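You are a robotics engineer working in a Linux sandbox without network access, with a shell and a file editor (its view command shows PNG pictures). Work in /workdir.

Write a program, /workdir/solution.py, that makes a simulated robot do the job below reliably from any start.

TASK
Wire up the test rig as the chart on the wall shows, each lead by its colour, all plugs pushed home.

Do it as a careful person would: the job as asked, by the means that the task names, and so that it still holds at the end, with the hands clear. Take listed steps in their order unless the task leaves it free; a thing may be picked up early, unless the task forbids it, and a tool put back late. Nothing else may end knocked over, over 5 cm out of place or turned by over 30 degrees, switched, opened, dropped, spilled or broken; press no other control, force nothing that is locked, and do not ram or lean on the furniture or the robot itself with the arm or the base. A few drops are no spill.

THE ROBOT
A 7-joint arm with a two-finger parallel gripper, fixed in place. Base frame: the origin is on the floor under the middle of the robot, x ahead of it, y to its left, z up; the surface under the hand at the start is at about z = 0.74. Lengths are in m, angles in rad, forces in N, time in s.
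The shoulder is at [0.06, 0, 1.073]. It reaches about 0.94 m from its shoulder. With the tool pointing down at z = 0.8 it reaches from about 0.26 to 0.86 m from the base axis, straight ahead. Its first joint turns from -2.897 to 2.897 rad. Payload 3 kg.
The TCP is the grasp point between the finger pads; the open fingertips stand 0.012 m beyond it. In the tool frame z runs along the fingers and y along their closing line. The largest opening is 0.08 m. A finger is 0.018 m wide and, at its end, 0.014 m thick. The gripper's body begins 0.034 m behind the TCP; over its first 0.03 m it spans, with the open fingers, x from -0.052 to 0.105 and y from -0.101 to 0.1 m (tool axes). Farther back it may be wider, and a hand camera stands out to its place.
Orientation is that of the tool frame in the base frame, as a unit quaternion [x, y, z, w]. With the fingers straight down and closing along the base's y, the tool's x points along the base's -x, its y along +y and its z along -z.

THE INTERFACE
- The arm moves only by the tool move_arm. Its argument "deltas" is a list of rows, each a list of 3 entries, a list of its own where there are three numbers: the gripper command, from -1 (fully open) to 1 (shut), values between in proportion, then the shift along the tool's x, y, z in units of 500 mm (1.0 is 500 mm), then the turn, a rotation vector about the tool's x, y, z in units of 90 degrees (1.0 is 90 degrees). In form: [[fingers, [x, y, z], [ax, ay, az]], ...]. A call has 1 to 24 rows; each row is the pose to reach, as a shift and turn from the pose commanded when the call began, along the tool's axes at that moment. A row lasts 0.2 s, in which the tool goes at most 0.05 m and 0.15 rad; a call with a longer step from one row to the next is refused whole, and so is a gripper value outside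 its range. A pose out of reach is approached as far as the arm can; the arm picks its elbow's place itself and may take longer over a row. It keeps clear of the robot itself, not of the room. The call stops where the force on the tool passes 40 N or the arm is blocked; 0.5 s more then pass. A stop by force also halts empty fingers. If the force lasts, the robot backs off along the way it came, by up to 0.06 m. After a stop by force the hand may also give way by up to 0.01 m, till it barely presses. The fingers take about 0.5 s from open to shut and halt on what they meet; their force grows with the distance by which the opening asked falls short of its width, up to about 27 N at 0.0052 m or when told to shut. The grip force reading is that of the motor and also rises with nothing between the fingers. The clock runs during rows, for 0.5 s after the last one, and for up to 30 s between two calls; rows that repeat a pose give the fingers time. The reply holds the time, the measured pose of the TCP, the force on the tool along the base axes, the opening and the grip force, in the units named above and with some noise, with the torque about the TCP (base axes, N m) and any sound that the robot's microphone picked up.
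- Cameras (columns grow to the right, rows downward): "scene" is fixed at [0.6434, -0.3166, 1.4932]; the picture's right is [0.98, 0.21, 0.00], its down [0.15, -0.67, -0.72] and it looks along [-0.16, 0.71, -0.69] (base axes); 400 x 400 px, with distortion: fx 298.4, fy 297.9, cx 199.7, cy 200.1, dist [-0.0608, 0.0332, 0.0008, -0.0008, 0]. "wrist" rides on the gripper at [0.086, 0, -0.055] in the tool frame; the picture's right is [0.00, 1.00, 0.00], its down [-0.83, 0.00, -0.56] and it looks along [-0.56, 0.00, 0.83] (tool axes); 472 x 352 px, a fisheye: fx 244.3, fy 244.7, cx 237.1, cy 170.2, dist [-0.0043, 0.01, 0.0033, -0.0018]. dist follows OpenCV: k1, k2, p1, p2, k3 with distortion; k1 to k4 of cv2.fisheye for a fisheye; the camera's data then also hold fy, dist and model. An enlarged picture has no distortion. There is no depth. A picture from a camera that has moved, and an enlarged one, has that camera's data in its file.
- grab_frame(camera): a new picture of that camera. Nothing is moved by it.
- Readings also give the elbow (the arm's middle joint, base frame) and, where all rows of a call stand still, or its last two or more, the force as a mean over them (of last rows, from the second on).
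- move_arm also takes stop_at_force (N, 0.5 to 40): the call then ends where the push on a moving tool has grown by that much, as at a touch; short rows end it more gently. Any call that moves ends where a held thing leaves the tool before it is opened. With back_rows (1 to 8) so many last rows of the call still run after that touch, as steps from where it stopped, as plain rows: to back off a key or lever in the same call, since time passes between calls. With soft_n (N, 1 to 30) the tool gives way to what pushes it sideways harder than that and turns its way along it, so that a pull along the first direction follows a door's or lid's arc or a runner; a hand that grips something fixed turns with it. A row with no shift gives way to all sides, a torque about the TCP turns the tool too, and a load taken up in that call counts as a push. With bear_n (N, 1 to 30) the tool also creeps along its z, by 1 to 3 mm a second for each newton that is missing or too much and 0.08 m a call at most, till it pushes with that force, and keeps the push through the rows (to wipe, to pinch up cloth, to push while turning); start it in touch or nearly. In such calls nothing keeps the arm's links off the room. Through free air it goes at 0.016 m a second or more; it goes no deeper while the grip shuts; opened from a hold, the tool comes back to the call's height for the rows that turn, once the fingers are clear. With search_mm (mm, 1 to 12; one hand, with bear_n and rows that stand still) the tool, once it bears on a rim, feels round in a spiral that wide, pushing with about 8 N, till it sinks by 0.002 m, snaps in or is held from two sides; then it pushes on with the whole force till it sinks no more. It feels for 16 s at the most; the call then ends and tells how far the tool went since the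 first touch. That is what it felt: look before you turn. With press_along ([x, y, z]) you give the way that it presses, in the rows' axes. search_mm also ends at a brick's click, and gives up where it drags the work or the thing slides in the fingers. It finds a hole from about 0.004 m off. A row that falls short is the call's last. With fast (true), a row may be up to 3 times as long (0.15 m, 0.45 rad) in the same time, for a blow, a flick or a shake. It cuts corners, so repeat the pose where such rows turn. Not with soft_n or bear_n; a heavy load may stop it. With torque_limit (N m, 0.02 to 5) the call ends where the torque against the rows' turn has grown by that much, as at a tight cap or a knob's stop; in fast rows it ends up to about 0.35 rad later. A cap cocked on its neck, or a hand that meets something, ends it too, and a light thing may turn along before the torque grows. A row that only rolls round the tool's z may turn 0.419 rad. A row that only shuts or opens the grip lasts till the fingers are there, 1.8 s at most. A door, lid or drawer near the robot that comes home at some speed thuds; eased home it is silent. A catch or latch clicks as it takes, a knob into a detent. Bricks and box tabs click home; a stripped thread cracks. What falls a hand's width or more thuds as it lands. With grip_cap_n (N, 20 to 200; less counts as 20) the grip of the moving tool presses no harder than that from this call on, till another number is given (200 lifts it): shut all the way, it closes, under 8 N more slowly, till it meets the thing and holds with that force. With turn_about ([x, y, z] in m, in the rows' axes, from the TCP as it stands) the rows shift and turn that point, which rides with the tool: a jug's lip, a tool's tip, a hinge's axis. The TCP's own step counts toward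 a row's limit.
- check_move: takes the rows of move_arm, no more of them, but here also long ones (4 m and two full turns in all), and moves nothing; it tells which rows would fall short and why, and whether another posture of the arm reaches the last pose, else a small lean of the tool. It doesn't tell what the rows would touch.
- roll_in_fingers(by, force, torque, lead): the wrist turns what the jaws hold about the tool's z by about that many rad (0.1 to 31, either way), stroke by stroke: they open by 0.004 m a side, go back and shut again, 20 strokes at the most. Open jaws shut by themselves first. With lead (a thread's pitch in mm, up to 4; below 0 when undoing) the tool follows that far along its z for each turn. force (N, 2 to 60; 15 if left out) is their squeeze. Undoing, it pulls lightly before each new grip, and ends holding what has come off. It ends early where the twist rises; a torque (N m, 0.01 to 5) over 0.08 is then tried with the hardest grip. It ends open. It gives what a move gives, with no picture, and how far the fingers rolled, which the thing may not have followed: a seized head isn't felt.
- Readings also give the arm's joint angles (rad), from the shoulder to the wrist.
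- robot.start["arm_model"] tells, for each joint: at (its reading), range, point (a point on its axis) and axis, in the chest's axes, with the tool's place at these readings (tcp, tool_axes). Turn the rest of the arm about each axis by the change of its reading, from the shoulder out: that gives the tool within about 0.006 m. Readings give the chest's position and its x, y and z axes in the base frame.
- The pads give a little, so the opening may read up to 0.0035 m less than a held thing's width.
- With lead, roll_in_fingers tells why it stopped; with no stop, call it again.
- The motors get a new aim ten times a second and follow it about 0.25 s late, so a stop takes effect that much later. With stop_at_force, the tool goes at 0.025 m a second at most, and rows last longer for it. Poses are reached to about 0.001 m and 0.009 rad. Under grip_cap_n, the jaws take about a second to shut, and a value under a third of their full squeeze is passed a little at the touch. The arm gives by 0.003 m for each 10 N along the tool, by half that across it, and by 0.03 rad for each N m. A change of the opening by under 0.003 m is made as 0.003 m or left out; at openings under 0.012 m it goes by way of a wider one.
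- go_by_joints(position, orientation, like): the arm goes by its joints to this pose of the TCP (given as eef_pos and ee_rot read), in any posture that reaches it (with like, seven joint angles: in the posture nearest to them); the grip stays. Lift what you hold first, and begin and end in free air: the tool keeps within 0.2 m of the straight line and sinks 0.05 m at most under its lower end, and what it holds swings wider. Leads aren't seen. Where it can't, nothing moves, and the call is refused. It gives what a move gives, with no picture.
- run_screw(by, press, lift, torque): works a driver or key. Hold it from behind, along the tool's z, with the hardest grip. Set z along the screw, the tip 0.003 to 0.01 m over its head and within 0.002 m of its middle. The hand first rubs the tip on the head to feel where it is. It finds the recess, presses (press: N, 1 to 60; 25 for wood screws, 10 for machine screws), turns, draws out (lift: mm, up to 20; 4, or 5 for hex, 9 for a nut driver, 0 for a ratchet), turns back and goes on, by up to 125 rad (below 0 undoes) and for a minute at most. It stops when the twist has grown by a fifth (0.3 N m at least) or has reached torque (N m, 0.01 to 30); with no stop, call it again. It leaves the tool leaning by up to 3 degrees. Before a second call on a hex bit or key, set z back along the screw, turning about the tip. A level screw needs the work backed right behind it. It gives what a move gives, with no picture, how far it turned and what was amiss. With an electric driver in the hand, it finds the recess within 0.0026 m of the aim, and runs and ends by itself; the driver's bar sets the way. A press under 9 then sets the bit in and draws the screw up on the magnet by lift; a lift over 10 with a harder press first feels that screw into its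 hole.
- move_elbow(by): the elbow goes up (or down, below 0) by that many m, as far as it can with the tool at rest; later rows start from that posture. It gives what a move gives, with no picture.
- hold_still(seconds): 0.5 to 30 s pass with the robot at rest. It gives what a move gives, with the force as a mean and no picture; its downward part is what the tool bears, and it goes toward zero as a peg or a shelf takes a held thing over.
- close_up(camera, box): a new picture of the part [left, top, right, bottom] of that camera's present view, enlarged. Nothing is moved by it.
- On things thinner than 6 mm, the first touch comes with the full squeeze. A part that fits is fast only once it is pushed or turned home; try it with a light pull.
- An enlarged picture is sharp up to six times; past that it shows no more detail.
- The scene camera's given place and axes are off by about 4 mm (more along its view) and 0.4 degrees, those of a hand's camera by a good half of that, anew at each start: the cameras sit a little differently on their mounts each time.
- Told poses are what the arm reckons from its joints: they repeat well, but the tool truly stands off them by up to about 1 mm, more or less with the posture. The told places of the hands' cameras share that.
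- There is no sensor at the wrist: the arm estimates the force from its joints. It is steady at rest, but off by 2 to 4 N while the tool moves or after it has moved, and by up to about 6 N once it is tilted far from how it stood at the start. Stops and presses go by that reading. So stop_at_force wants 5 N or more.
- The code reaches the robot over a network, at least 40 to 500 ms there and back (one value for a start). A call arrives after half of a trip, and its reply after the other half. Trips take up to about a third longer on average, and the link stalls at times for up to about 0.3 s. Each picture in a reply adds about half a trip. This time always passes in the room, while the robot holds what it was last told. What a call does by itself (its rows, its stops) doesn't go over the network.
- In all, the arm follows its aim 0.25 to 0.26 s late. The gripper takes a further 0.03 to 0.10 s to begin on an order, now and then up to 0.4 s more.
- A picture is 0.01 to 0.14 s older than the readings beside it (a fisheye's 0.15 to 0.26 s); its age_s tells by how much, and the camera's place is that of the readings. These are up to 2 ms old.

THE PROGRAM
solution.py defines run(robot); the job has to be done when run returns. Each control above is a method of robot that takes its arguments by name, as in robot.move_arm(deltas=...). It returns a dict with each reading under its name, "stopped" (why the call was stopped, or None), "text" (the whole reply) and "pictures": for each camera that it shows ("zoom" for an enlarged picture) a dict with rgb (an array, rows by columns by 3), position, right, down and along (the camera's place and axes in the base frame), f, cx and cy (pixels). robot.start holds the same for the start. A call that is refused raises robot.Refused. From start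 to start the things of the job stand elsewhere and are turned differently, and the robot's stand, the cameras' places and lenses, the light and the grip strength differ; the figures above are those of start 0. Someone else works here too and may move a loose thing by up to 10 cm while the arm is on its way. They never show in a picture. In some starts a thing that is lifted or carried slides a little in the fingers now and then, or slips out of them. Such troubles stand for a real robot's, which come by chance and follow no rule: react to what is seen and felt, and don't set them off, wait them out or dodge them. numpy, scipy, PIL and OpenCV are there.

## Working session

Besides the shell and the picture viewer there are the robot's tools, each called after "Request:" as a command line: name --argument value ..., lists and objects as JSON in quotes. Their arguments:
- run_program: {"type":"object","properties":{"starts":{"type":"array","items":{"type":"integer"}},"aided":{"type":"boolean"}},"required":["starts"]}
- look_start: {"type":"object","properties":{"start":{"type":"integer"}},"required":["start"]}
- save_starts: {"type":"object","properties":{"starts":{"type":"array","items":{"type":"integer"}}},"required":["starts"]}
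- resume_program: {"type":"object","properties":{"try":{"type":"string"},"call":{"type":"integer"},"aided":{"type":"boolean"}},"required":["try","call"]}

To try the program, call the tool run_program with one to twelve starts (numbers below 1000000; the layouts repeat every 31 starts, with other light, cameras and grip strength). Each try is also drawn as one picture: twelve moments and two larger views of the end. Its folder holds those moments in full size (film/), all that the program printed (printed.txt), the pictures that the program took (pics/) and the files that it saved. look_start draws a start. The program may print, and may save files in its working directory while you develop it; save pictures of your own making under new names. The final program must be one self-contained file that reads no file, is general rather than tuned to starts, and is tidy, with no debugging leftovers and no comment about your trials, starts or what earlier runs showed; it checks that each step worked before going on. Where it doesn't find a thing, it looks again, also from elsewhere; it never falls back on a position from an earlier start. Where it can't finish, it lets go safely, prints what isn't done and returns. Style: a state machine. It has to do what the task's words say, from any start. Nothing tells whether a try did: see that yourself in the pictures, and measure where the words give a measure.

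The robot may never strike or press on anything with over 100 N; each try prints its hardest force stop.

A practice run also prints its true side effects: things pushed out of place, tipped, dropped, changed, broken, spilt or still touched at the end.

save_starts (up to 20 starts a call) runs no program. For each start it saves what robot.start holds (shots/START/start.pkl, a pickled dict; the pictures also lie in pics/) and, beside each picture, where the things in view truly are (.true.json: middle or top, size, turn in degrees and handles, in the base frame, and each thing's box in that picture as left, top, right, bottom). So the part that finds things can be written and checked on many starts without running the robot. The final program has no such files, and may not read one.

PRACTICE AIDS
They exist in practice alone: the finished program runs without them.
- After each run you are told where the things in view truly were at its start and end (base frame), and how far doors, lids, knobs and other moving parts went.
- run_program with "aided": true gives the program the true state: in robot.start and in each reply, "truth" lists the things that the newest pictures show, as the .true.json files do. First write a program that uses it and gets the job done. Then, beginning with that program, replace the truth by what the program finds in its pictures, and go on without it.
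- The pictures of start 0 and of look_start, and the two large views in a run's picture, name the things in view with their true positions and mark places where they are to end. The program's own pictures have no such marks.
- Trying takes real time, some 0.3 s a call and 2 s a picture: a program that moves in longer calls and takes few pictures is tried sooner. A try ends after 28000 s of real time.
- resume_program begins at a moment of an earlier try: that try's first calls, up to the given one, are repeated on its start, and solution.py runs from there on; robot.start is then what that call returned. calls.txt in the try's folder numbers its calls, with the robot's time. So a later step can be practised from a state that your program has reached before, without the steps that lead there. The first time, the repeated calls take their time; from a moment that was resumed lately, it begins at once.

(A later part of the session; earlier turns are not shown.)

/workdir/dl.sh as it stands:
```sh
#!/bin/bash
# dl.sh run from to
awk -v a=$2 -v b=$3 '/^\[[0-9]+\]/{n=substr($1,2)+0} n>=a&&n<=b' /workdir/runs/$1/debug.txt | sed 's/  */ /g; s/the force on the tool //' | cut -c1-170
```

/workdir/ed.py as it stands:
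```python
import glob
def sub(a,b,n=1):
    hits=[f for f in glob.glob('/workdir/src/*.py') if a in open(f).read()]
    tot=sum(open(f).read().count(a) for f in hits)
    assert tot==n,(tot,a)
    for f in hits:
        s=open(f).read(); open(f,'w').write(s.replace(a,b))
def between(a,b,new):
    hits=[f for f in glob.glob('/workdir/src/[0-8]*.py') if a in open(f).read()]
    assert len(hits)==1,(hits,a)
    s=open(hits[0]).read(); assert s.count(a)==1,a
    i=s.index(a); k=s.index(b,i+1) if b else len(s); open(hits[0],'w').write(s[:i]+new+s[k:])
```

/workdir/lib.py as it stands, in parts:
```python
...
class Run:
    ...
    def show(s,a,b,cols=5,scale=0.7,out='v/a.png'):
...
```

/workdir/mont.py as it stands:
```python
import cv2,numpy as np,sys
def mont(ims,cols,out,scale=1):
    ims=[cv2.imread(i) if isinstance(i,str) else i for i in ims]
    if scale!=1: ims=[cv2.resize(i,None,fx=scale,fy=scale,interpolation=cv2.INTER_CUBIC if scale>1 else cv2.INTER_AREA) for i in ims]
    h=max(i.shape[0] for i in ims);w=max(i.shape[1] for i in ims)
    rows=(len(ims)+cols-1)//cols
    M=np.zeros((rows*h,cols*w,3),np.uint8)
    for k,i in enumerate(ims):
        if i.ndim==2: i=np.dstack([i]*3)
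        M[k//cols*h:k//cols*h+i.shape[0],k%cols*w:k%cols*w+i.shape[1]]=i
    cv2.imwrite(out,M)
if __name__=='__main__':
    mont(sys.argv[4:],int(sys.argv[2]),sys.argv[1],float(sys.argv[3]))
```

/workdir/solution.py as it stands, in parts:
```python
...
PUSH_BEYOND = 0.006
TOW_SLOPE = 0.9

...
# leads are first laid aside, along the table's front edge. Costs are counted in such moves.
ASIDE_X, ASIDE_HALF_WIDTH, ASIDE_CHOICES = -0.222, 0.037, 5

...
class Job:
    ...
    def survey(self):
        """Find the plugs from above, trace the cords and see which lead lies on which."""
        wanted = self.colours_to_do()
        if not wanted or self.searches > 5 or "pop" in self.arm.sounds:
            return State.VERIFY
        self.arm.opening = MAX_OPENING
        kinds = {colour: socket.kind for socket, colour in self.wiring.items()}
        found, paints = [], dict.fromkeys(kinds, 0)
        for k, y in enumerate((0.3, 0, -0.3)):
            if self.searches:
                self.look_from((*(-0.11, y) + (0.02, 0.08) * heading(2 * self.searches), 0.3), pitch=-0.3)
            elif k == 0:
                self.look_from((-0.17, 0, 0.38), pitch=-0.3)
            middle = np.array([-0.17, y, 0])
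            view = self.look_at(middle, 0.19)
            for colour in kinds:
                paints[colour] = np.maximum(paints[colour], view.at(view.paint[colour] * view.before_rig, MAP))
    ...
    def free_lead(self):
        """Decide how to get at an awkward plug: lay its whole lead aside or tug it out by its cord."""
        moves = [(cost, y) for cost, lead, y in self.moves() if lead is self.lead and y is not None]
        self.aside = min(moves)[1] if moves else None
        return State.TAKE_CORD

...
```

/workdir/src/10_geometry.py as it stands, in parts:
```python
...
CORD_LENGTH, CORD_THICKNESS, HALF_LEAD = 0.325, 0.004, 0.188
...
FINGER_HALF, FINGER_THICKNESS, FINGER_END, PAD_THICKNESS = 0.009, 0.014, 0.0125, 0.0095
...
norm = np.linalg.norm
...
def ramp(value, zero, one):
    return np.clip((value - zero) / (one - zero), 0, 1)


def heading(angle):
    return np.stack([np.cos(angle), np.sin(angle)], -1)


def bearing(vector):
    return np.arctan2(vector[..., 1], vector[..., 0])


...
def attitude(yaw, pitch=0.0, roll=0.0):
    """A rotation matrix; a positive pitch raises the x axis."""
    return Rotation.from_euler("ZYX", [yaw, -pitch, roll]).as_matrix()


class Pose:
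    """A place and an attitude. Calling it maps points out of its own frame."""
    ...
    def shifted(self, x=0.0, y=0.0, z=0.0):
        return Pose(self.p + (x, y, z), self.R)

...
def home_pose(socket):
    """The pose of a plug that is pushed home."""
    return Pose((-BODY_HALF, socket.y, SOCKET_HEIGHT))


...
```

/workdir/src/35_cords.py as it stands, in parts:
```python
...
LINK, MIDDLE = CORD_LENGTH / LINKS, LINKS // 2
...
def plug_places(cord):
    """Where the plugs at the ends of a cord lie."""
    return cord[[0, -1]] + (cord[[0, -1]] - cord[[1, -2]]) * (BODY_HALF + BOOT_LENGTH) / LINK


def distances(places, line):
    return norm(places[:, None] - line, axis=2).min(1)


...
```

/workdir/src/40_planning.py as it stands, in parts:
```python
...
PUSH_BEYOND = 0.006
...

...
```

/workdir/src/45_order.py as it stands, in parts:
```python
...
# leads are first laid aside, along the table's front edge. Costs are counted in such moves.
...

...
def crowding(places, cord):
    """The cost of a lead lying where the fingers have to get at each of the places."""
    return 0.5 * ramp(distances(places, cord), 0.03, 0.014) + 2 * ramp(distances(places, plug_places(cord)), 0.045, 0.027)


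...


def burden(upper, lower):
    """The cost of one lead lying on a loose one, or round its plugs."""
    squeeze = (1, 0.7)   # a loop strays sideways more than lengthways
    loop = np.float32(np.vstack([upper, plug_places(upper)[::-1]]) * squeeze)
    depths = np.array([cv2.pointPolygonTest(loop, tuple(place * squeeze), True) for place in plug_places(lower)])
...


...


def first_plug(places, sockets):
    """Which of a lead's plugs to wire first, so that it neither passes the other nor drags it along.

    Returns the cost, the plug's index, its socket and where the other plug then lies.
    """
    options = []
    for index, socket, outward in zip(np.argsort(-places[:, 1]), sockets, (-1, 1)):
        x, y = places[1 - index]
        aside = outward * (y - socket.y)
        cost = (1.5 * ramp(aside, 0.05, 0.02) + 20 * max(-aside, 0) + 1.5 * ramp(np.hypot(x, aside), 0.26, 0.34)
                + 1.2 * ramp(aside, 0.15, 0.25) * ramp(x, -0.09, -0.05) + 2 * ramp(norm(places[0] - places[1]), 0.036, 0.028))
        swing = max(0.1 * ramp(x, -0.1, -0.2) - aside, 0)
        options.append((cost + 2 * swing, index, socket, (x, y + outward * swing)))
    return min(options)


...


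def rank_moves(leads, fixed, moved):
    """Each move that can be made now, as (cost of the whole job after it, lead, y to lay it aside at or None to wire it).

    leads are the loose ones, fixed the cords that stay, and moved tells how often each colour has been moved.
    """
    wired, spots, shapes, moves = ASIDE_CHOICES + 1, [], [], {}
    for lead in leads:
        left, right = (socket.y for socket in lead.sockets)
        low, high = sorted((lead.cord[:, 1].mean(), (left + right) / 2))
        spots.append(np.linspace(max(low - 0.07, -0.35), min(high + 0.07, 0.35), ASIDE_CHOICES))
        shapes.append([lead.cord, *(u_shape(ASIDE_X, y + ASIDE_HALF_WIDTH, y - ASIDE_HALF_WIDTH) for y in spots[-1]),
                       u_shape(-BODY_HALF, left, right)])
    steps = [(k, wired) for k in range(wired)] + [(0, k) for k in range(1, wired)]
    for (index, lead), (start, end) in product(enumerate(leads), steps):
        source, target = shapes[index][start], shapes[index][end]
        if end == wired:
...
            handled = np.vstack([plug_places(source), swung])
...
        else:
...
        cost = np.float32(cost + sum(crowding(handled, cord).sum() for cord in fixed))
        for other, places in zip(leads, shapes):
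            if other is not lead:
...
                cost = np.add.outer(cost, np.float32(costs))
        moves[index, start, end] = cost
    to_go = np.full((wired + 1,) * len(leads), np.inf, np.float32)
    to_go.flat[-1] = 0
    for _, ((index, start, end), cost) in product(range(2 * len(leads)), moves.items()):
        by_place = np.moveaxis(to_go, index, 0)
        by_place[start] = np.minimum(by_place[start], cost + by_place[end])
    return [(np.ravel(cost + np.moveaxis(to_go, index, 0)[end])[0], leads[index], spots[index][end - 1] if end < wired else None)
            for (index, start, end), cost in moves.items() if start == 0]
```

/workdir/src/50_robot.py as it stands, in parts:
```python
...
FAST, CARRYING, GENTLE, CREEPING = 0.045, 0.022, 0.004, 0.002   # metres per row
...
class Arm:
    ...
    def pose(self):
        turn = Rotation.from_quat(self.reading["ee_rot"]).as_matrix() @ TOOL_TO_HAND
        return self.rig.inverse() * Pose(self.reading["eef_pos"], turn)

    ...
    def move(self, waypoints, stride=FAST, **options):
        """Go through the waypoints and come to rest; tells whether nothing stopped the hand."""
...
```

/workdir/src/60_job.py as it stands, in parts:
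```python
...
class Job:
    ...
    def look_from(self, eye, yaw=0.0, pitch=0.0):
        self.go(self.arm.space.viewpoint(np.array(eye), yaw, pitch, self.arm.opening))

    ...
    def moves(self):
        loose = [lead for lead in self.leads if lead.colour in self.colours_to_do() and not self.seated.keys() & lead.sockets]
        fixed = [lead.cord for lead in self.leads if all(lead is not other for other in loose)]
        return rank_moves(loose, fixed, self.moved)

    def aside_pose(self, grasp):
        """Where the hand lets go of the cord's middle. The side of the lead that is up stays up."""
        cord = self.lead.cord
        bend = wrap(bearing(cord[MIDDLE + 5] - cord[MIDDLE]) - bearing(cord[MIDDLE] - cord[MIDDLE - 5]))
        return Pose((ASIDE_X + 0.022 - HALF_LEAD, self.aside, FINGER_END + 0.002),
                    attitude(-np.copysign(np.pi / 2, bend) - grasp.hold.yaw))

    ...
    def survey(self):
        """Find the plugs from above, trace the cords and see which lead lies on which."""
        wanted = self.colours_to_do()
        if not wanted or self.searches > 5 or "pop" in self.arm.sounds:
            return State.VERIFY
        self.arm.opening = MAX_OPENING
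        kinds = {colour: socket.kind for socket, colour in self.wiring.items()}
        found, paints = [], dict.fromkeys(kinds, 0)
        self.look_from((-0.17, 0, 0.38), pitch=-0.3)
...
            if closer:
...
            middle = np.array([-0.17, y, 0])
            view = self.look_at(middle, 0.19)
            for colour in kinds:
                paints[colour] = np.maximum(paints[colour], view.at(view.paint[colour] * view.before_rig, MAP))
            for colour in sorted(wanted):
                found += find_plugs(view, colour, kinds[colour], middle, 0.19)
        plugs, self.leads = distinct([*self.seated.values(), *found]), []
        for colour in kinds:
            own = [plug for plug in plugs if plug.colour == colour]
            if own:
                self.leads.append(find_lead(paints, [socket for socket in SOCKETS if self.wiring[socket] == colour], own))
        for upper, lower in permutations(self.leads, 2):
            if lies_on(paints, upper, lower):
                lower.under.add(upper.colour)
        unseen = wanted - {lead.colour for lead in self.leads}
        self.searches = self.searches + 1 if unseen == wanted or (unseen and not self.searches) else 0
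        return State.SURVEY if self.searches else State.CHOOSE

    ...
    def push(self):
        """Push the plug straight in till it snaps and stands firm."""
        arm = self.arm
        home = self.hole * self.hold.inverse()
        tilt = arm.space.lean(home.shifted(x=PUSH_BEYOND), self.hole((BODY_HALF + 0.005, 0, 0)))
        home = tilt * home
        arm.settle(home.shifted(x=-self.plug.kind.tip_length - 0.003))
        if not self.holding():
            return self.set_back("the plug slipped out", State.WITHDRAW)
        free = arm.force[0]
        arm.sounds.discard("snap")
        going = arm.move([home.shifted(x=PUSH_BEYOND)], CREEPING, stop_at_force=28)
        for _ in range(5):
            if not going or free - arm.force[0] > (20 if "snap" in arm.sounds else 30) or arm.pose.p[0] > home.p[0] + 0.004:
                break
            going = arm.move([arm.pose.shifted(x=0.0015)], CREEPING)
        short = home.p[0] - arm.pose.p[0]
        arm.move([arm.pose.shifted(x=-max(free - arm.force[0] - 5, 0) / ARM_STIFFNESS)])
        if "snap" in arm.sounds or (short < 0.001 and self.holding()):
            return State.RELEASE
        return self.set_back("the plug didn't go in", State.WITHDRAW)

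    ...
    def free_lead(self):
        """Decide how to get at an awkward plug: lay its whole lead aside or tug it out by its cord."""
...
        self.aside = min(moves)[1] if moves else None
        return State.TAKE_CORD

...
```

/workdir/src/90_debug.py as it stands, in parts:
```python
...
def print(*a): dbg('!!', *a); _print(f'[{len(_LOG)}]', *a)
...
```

View /workdir/v/a.png

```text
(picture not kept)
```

```bash
cd /workdir && python3 - <<'E'
from ed import *
sub('TOW_SLOPE = 0.9','TOW_SLOPE = 0.8')
between('def burden(upper, lower):','def first_plug','''def touching(cord, other):
    return ramp(distances(np.vstack([cord, plug_places(cord)]), other).min(), 0.016, 0.008)


def burden(upper, lower):
    """The cost of one lead lying on a loose one, or round its plugs."""
    squeeze = (1, 0.7)   # a loop strays sideways more than lengthways
    loop = np.float32(np.vstack([upper, plug_places(upper)[::-1]]) * squeeze)
    depths = np.array([cv2.pointPolygonTest(loop, tuple(place * squeeze), True) for place in plug_places(lower)])
    return 2.5 * ramp(depths, -0.03, -0.012).sum() + 0.5 * touching(upper, lower)


def bend_between(first, second):
    """Where the middle of a cord lies when its plugs lie at two places."""
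    half = np.subtract(second, first) / 2
    back = np.array([half[1], -half[0]]) * -np.copysign(1, half[1]) / (norm(half) + 1e-9)
    return first + half + back * np.sqrt(max((HALF_LEAD - 0.02) ** 2 - half @ half, 0))


''')
between('''        if end == wired:
            cost, _, _, swung''','        moves[index, start, end] = cost','''        if end == wired:
            cost, _, socket, swung = first_plug(plug_places(source), lead.sockets)
            handled = np.vstack([plug_places(source), swung])
            way = [source[MIDDLE], bend_between(home_pose(socket).p[:2], swung), target[MIDDLE]]
        else:
            cost = 1 + moved[lead.colour] ** 2 / 3 + (0 if can_be_towed(lead) else FORBIDDEN)
            handled = np.vstack([plug_places(target), source[MIDDLE]])
            way = [plug_places(source).mean(0), plug_places(target).mean(0)]
        swept = np.linspace(way[:-1], way[1:], 20).reshape(-1, 2)
        cost = np.float32(cost + sum(crowding(handled, cord).sum() for cord in fixed))
        for other, places in zip(leads, shapes):
            if other is not lead:
                costs = [crowding(handled, cord).sum() for cord in places]
                for k, cord in enumerate(places[:wired]):
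                    costs[k] += burden(target, cord) + 0.5 * ramp(distances(plug_places(cord), swept), 0.04, 0.02).sum()
                    if start == 0 and (k > 0 or other.colour in lead.under):
                        costs[k] += (burden(cord, source) / 2 + burden(source, cord) / 3 if end == wired
                                     else FORBIDDEN * touching(cord, source))
                cost = np.add.outer(cost, np.float32(costs))
''')
sub('ASIDE_X, ASIDE_HALF_WIDTH, ASIDE_CHOICES = -0.222, 0.037, 5','ASIDE_X, ASIDE_HALF_WIDTH, ASIDE_CHOICES = -0.224, 0.037, 5\nFORBIDDEN = 50')
sub('def rank_moves(leads, fixed, moved):','''def can_be_towed(lead):
    """Whether both plugs are seen, well apart from the cord's middle, and wouldn't be pushed ahead of it."""
    legs = np.array([plug.pose.p[:2] for plug in lead.ends]) - lead.cord[MIDDLE]
    return all(plug.match for plug in lead.ends) and norm(legs, axis=1).min() > 0.135 and abs(bearing(legs.sum(0))) < 1.9


def rank_moves(leads, fixed, moved):''')
sub('''        moves = [(cost, y) for cost, lead, y in self.moves() if lead is self.lead and y is not None]
''','''        moves = [(cost, y) for cost, lead, y in self.moves() if lead is self.lead and y is not None and cost < FORBIDDEN]
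''')
between('''        for k, y in enumerate((0.3, 0, -0.3)):''','''            middle = np.array([-0.17, y, 0])''','''        self.look_from((-0.17, 0, 0.38), pitch=-0.3)
        for closer, y in product(range(1 + bool(self.searches)), (0.3, 0, -0.3)):
            if closer:
                self.look_from((*(-0.17, y) + (0.04, 0.08) * heading(2 * self.searches), 0.33), pitch=-0.45)
''')
E
python3 t14.py; rm -f v/t.png
```

```text
012_start3 ['purple>green', 'white>blue', 'blue>white'] 7.1 (1.3s) Y P B W o-11 g20 R O G
012_start4 ['red>orange', 'yellow>blue'] 7.5 (1.5s) W y-9 b-28 B p35 r15 Y O R g17 P G
012_start5 ['orange>red'] 4.5 (1.3s) y-13 O Y p30 R g17 P G w-18 B W
012_start6 ['yellow>red', 'orange>purple'] 4.1 (1.3s) W B Y o-11 p35 R G O P
012_start7 ['purple>orange'] 5.0 (1.3s) P B o5 R Y W O G
012_start8 ['orange>red', 'yellow>blue'] 4.3 (1.3s) Y O p23 G P R w-31 B W
012_start9 ['yellow>blue'] 8.4 (1.3s) r5 w-26 B Y O W p24 G R P
012_start10 ['orange>purple'] 4.8 (1.3s) o-5 P R Y O G w-30 B W
012_start11 ['purple>orange'] 8.3 (1.4s) r-2 Y g23 P O R G w-31 B W
012_start12 [] 5.4 (1.3s) W B Y o-4 p35 R G O P
012_start13 ['orange>red', 'yellow>blue'] 6.9 (1.3s) W y-20 B Y o-5 p28 R G O P
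012_start15 ['orange>red', 'red>orange', 'yellow>blue'] 10.2 (1.4s) P W y-5 B Y O R G
011_start1 ['white>blue'] 6.6 (1.3s) Y o15 R w-35 B W o-2 O g23 P G
011_start2 ['yellow>red'] 5.3 (1.4s) W B y-11 r6 O R Y g11 P G
011_start14 ['purple>orange', 'orange>purple'] 6.2 (1.4s) Y W B r5 O p35 G R P
```

View /workdir/v/a.png

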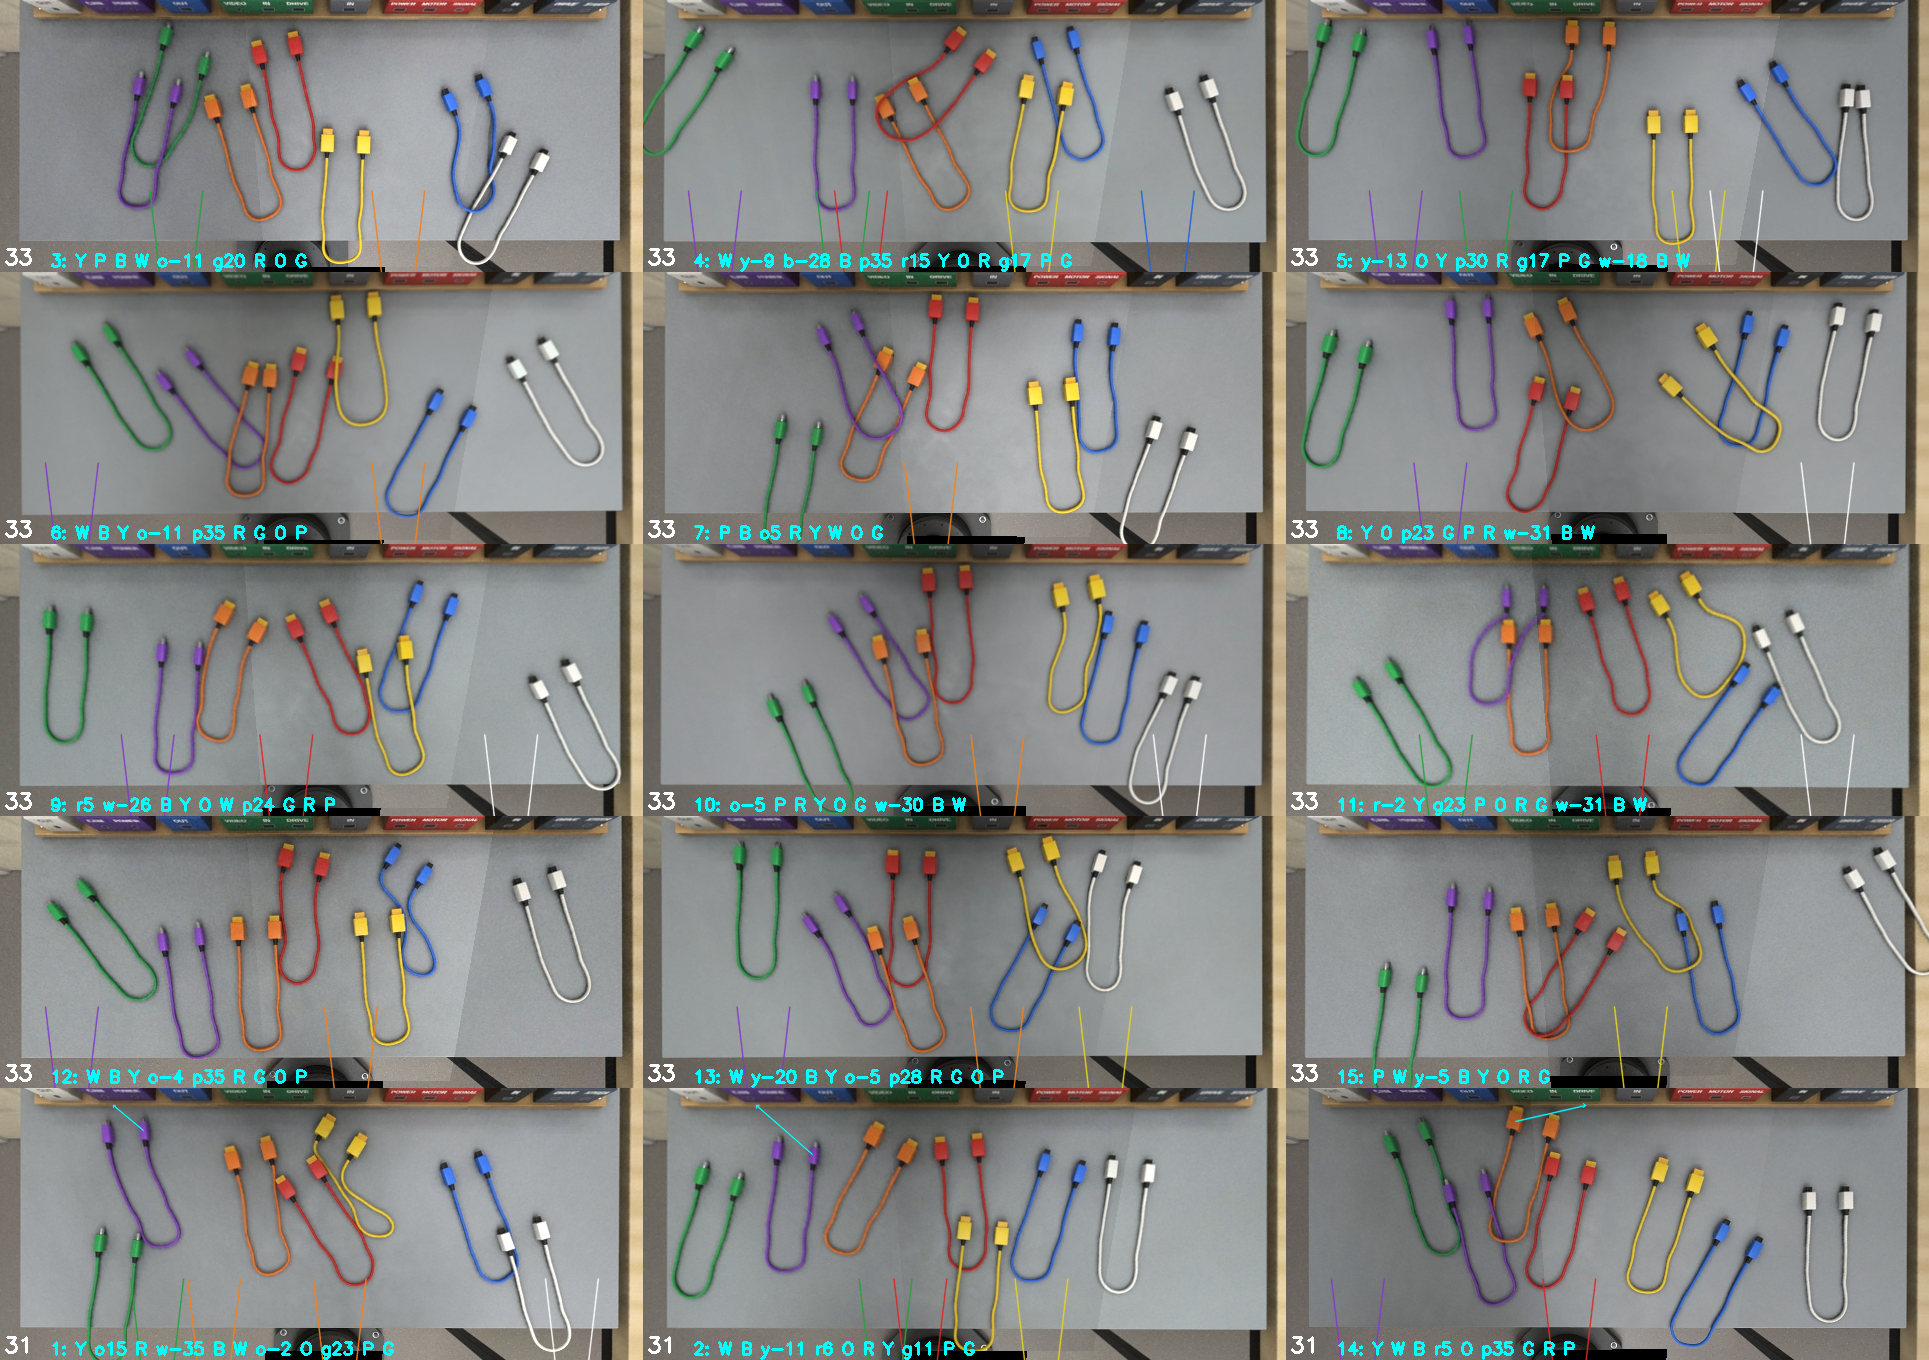

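```bash
cd /workdir && python3 - <<'E'
from ed import *
sub('''        return Pose((ASIDE_X + 0.022 - HALF_LEAD, self.aside, FINGER_END + 0.002),
                    attitude(-np.copysign(np.pi / 2, bend) - grasp.hold.yaw))''','''        leg = min(HALF_LEAD - 0.022, *(norm(plug.pose.p - grasp.pose.p) + 0.02 for plug in self.lead.ends))
        return Pose((ASIDE_X - leg, self.aside, FINGER_END + 0.002), attitude(-np.copysign(np.pi / 2, bend) - grasp.hold.yaw))''')
E
./dl.sh 014_start1 200 224; echo; ./dl.sh 014_start16 95 117
```

```text
[200] t=289 survey
[204] t=291 choose
 -> yellow [-66.8 -58.2 5.5] [11.6 0. 0.1] m=0.75 socket 7 aside None under set() []
[204] t=291 inspect
 plug yellow [-67.3 -58.9 5.5] [11.9 0. 0. ] m=0.96
 grasp [-69.2 -59.3 14. ] [11.9 0. 0. ] hold [ 2. 0. -8.5] [0. 0. 0.] gap 4.0 cost 7
[206] t=297 grip
 fit 208 yellow [-66.7 -58.5 5.6] [11.8 0. -0. ] m=0.95 d [0.7 0.3 0. ] [-0.1 -0. -0. ]
 hold [ 2.7 0. -8.2] [0. 0. 0.] w 0.0172
[213] t=306 lift
 fit 215 yellow [-66.8 -59.1 42.3] [11.9 -0.4 0.3] m=0.93 d [0.9 0.4 0. ] [-0. -0.2 0. ]
 hold [ 3.6 0.4 -8.2] [-0. -0.1 0. ] w 0.0172
[215] t=308 carry
 fit 218 yellow [-40. -37.3 22.4] [-0. 2.8 0.1] m=0.95 d [-0.9 -0.1 -0.2] [0. 2.5 0. ]
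 hold [ 2.6 0.2 -8.4] [-0. 2.4 0. ] w 0.0172
 hole [ 0. 0.1 -0.1] home [-14.3 -37.1 31.4] [ 0. -2.4 -0. ]
[218] t=311 push
 mv 219 [-25.7 -37.4 32.3] [ 0.2 -2.5 -0.2] F [-0.4 0.1 -1.2] w 0.0172 []
 mv 220 [-24.9 -36.9 30.7] [ 0.2 -2.5 -0.2] F [-0.6 0.2 -1.2] w 0.0172 []
 mv 221 [-25.7 -37.1 30.9] [-0.3 -2.6 0.2] F [-0.2 -0.5 -0.8] w 0.0172 []
 mv 222 [-17. -37.2 31.2] [ 0.1 -1.5 0.5] F [-5. -0.6 2.6] w 0.0172 stopped in row 10: changed by as much as was ask []
 mv 223 [-17.1 -37.1 31.2] [ 0.1 -1.5 0.5] F [-0.4 -0.5 -2.3] w 0.0172 []
!! yellow lead: the plug didn't go in
[223] t=319 withdraw
[224] t=321 set_down

[97] t=128 choose
 -> yellow [-44.3 -26.2 10.7] [19.5 2.8 10.1] m=0.81 socket 7 aside None under set() [('white', 0.6), ('white', 0.59)]
[97] t=128 inspect
 plug yellow [-42.4 -25.5 5.5] [19.4 0. -0. ] m=0.96
 grasp [-44.3 -26.1 14. ] [19.4 0. 0. ] hold [ 2. 0. -8.5] [0. 0. 0.] gap 4.0 cost 7
[99] t=132 grip
 fit 101 yellow [-43. -25.7 5.5] [19.5 -0. -0. ] m=0.95 d [-0.6 -0.1 0. ] [ 0.1 -0.1 -0. ]
 hold [ 1.8 0. -8.1] [0. 0. 0.] w 0.017
[106] t=141 lift
 fit 108 yellow [-42.6 -25.7 42.2] [19.7 -0.3 -0. ] m=0.80 d [0.3 0.2 0.1] [-0. 0. 0.]
 fit 108 yellow [-42.6 -25.7 42.2] [19.7 0.6 -0. ] m=0.85 d [0.4 0.2 0. ] [ 0. 1. -0.]
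 hold [ 2.1 0.2 -8.1] [ 0. 1. -0.] w 0.017
[108] t=143 carry
 fit 111 yellow [-39.4 -36.9 22.7] [-0.4 -0.3 -0.1] m=0.90 d [-0.4 0.1 -0. ] [-0. -0.6 0. ]
 hold [ 1.7 0.2 -8.1] [-0. 0.5 0. ] w 0.017
 hole [0. 0.8 0.1] home [-13.6 -36.5 31.2] [ 0. -0.5 -0. ]
[111] t=146 push
 mv 112 [-25.1 -37. 30.5] [ 0. -0.8 -0.1] F [-1.5 0.4 -1.6] w 0.017 []
 mv 113 [-24.3 -36.6 31.6] [ 0. -0.4 0.2] F [-1.5 0.2 -1.3] w 0.017 []
 mv 114 [-24.2 -36.5 31.7] [ 0. -0.1 -0.3] F [-0.7 0.7 -0.8] w 0.017 []
 mv 115 [-14.9 -37.2 30.7] [ 0. 0.4 -0.3] F [-3.5 0.7 2. ] w 0.017 stopped in row 10: changed by as much as was ask []
 mv 116 [-15. -37.1 30.7] [ 0. 0.4 -0.3] F [ 0.2 -1.2 -2.9] w 0.017 []
!! yellow lead: the plug didn't go in
[116] t=152 withdraw
[117] t=155 set_down
```

```bash
cd /workdir && cat > pushes.py <<'E'
import re,sys,glob
for f in sorted(glob.glob(f'runs/{sys.argv[1]}*/debug.txt')):
    L=open(f).read().splitlines(); out=[]
    for i,l in enumerate(L):
        m=re.search(r'socket (\d+) aside',l)
        if m: s=int(m[1])
        if l.strip().startswith('hole'): hx=float(re.search(r'home \[\s*(\S+)',l)[1])
        if l.endswith(' push'):
            k=i+1; o=[]
            while L[k].strip().startswith('mv'):
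                x=float(re.search(r'\[\s*(\S+)',L[k])[1]); F=float(re.search(r'F \[\s*(\S+)',L[k])[1])
                if x-hx>-7.5 or 'stopped' in L[k]: o.append(f"{x-hx:.1f}/{-F:.0f}"+('S' if 'stopped' in L[k] else '')+('*' if 'snap' in L[k] else ''))
                k+=1
            out.append((s,','.join(o[:-1])))
    print(f[5:-10],' | '.join(f'{s}:{o}' for s,o in sorted(out,key=lambda x:x[0])))
E
python3 pushes.py 014; python3 - <<'E'
from lib import *
r=Run('014_start1'); print(r.log[221][2]['text'])
E
```

```text
014_start1 0:-0.3/5S* | 1:0.7/19*,0.7/23 | 2:-0.2/20*,-0.1/24 | 3:0.1/18*,0.1/26 | 4:0.3/19*,0.4/25 | 5:-0.2/18*,-0.2/22 | 6:0.1/19*,0.2/24 | 7:-2.7/5S | 7:-0.9/25* | 8:-0.1/19*,-0.1/27 | 9:0.2/17*,0.4/22 | 10:0.4/20*,0.4/26 | 11:0.6/17*,0.6/22 | 12:1.0/16*,1.1/21 | 13:-0.5/21*
014_start14 0:0.4/18*,1.1/20,1.2/26 | 1:0.8/20*,0.9/25 | 2:0.5/18*,0.6/24 | 3:-0.3/25* | 4:0.3/21*,0.6/27 | 5:-0.2/24* | 6:1.7/14*,1.8/18,1.9/24 | 7:-2.0/8S* | 8:-0.3/22* | 9:0.0/22* | 10:-0.1/26* | 11:-0.2/4S* | 12:0.3/21* | 13:-0.9/5S*
014_start16 0:0.6/9S* | 1:1.1/17*,1.1/23 | 2:1.5/14*,1.8/16,1.9/20,2.0/26 | 3:0.1/23* | 4:2.1/17*,2.1/24 | 5:0.5/18*,0.5/25 | 6:1.2/15*,1.3/23 | 7:-1.3/4S | 7:-0.6/-4S* | 8:0.1/19*,0.1/26 | 9:0.4/20* | 10:2.0/17*,2.0/24 | 11:0.4/3S* | 12:0.8/20*,0.8/29 | 13:0.7/3S*
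014_start3 0:1.8/14*,1.8/20,1.8/25 | 1:1.0/16*,1.3/20,1.3/26 | 2:1.2/13*,1.2/16,1.4/24 | 3:0.7/17*,0.7/20 | 4:1.3/17*,1.3/21 | 5:0.5/20*,0.5/23 | 6:0.8/14*,0.8/19,0.8/25 | 7:0.8/18*,0.8/22 | 8:0.9/19*,0.9/23 | 9:0.7/17*,0.8/20 | 10:0.8/11,1.3/14,2.4/15,3.5/17*,3.9/20 | 11:0.8/19*,0.9/23 | 12:0.7/12*,1.9/14,2.0/18,2.0/24 | 13:0.6/18*,0.6/23
014_start4 0:2.2/19* | 1:2.3/14*,2.3/22 | 3:0.8/16*,0.9/19 | 5:1.2/13*,1.3/20 | 6:1.5/15*,1.5/19 | 7:0.8/20* | 8:1.2/18*,1.2/23 | 9:1.6/18*,1.7/21 | 10:1.4/14*,1.4/21 | 12:1.4/15*,1.5/21
014_start9 0:0.1/19*,0.2/27 | 1:0.9/19*,0.9/26 | 2:0.9/18*,1.4/20 | 4:1.1/18*,1.2/22 | 6:0.6/20*,0.7/24 | 7:0.8/16*,0.9/23 | 8:0.9/15*,1.0/20 | 9:0.9/18*,0.9/19,0.9/27 | 10:1.0/18*,1.0/25 | 11:1.2/16*,1.2/21 | 12:2.1/12*,2.1/19,2.1/24 | 13:0.8/18*,0.8/22
t: 317.9
eef_pos: [0.4994, 0.4945, 0.7711]
ee_rot: [-0.383, 0.924, -0.001, -0.014]
ft_force: [-3.1, -4.0, 2.6]
ft_torque: [-0.11, 0.09, 0.03]
grip_width: 0.0172
grasp_force: 39.0
joint angles: [0.888, 0.789, -0.051, 1.709, 0.073, 0.672, 0.01]
elbow: [0.2412, 0.2171, 1.237]
joints allow a turn about the tool's z of: [2.443, -4.189]
chest position: [-0.0001, 0.0001, 1.073]
chest axes: [[1.0, 0.0, 0.0], [0.0, 1.0, 0.0], [0.0, 0.0, 1.0]]
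stopped in row 10: the force on the tool changed by as much as was asked; the commanded pose now lies on the row's line, as far along as the tool got
```

```bash
cd /workdir && python3 - <<'E'
from ed import *
sub('''        going = arm.move([home.shifted(x=PUSH_BEYOND)], CREEPING, stop_at_force=28)
''','''        going = arm.move([home.shifted(x=PUSH_BEYOND)], CREEPING, stop_at_force=28)
        if not going and "snap" not in arm.sounds and arm.pose.p[0] > home.p[0] - 0.005:
            going = arm.move([home.shifted(x=PUSH_BEYOND)], CREEPING, stop_at_force=36)
''')
sub('(20 if "snap" in arm.sounds else 30)','(20 if "snap" in arm.sounds else 32)')
E
./dl.sh 014_start1 322 338; echo; ./dl.sh 014_start3 365 392; rm -f v/a.png; python3 -c "
from lib import *
r=Run('014_start1'); r.show(327,337,5,0.9,'v/b.png')
r=Run('014_start3'); r.show(370,379,5,0.9,'v/c.png'); mont(['v/b.png','v/c.png'],1,'v/a.png')
"
```

```text
[322] t=450 choose
 -> orange [-190.8 90.4 10. ] [50.1 -1.1 -8.3] m=0.77 socket 8 aside None under set() [('blue', 0.49)]
[322] t=450 inspect
 plug orange [-191.3 90.9 5.5] [49.3 0.5 5.3] m=0.89
 grasp [-191.3 90.9 17.1] [13.3 0. 0. ] hold [ 0. 0. -11.6] [0. 0.5 0. ] gap 11.1 cost 38
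[328] t=460 grip
 fit 330 orange [-191. 90.2 5.4] [49.4 0.6 5.3] m=0.88 d [-0.3 -0.7 -0. ] [ 0.1 0.1 -0.1]
!! orange lead: the fingers didn't get the plug alone
 hold [ 1.3 0.1 -8.5] [-0.1 -0.7 -0. ] w 0.034
[337] t=474 survey

[365] t=553 survey
[369] t=557 choose
 -> white [-137.7 -331.9 5. ] [-66.4 0.3 -0. ] m=0.74 socket 10 aside None under {'blue'} []
[369] t=557 inspect
 plug white [-134.6 -332.3 5.5] [-63.6 -1.1 -0.1] m=0.92
 grasp [-134.6 -332.3 17.1] [-63.6 0. 0. ] hold [ 0. 0. -11.6] [ 0. -1.1 0. ] gap 1.5 cost 33
[375] t=567 grip
 fit 377 white [-135. -332.5 5.5] [-63.8 -1.3 -0.1] m=0.90 d [-0. -0.5 -0. ] [-0.2 -0.2 0. ]
 mv 378 [-134.6 -332.2 22.4] [-63.8 -0.1 -0.4] F [-1.2 1.3 -0.7] w 0.0161 stopped in row 8: passed its limit at 40 N (the []
!! white lead: the fingers didn't get the plug alone
 hold [ 3.4 -0.2 -9.1] [ 0.1 0.5 -0. ] w 0.0161
[379] t=574 survey
[383] t=578 choose
 -> white [-138. -330.9 5. ] [-66.3 0.2 -0. ] m=0.74 socket 10 aside None under {'blue'} []
[383] t=578 inspect
 plug white [-134.9 -331.7 5.6] [-63.7 -1.1 0.7] m=0.92
 grasp [-136.7 -328.2 19.3] [-63.7 18. 0. ] hold [ -0.5 0. -14.2] [ 0. -19.1 0. ] gap 1.5 cost 41
[389] t=588 grip
 fit 391 white [-135.4 -330.7 5.6] [-63.5 -1.6 0.7] m=0.91 d [-1.1 0. -0. ] [ 0.1 -0.5 -0. ]
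 hold [ -0.4 0. -14.4] [ 0. -19.1 0. ] w 0.012
```

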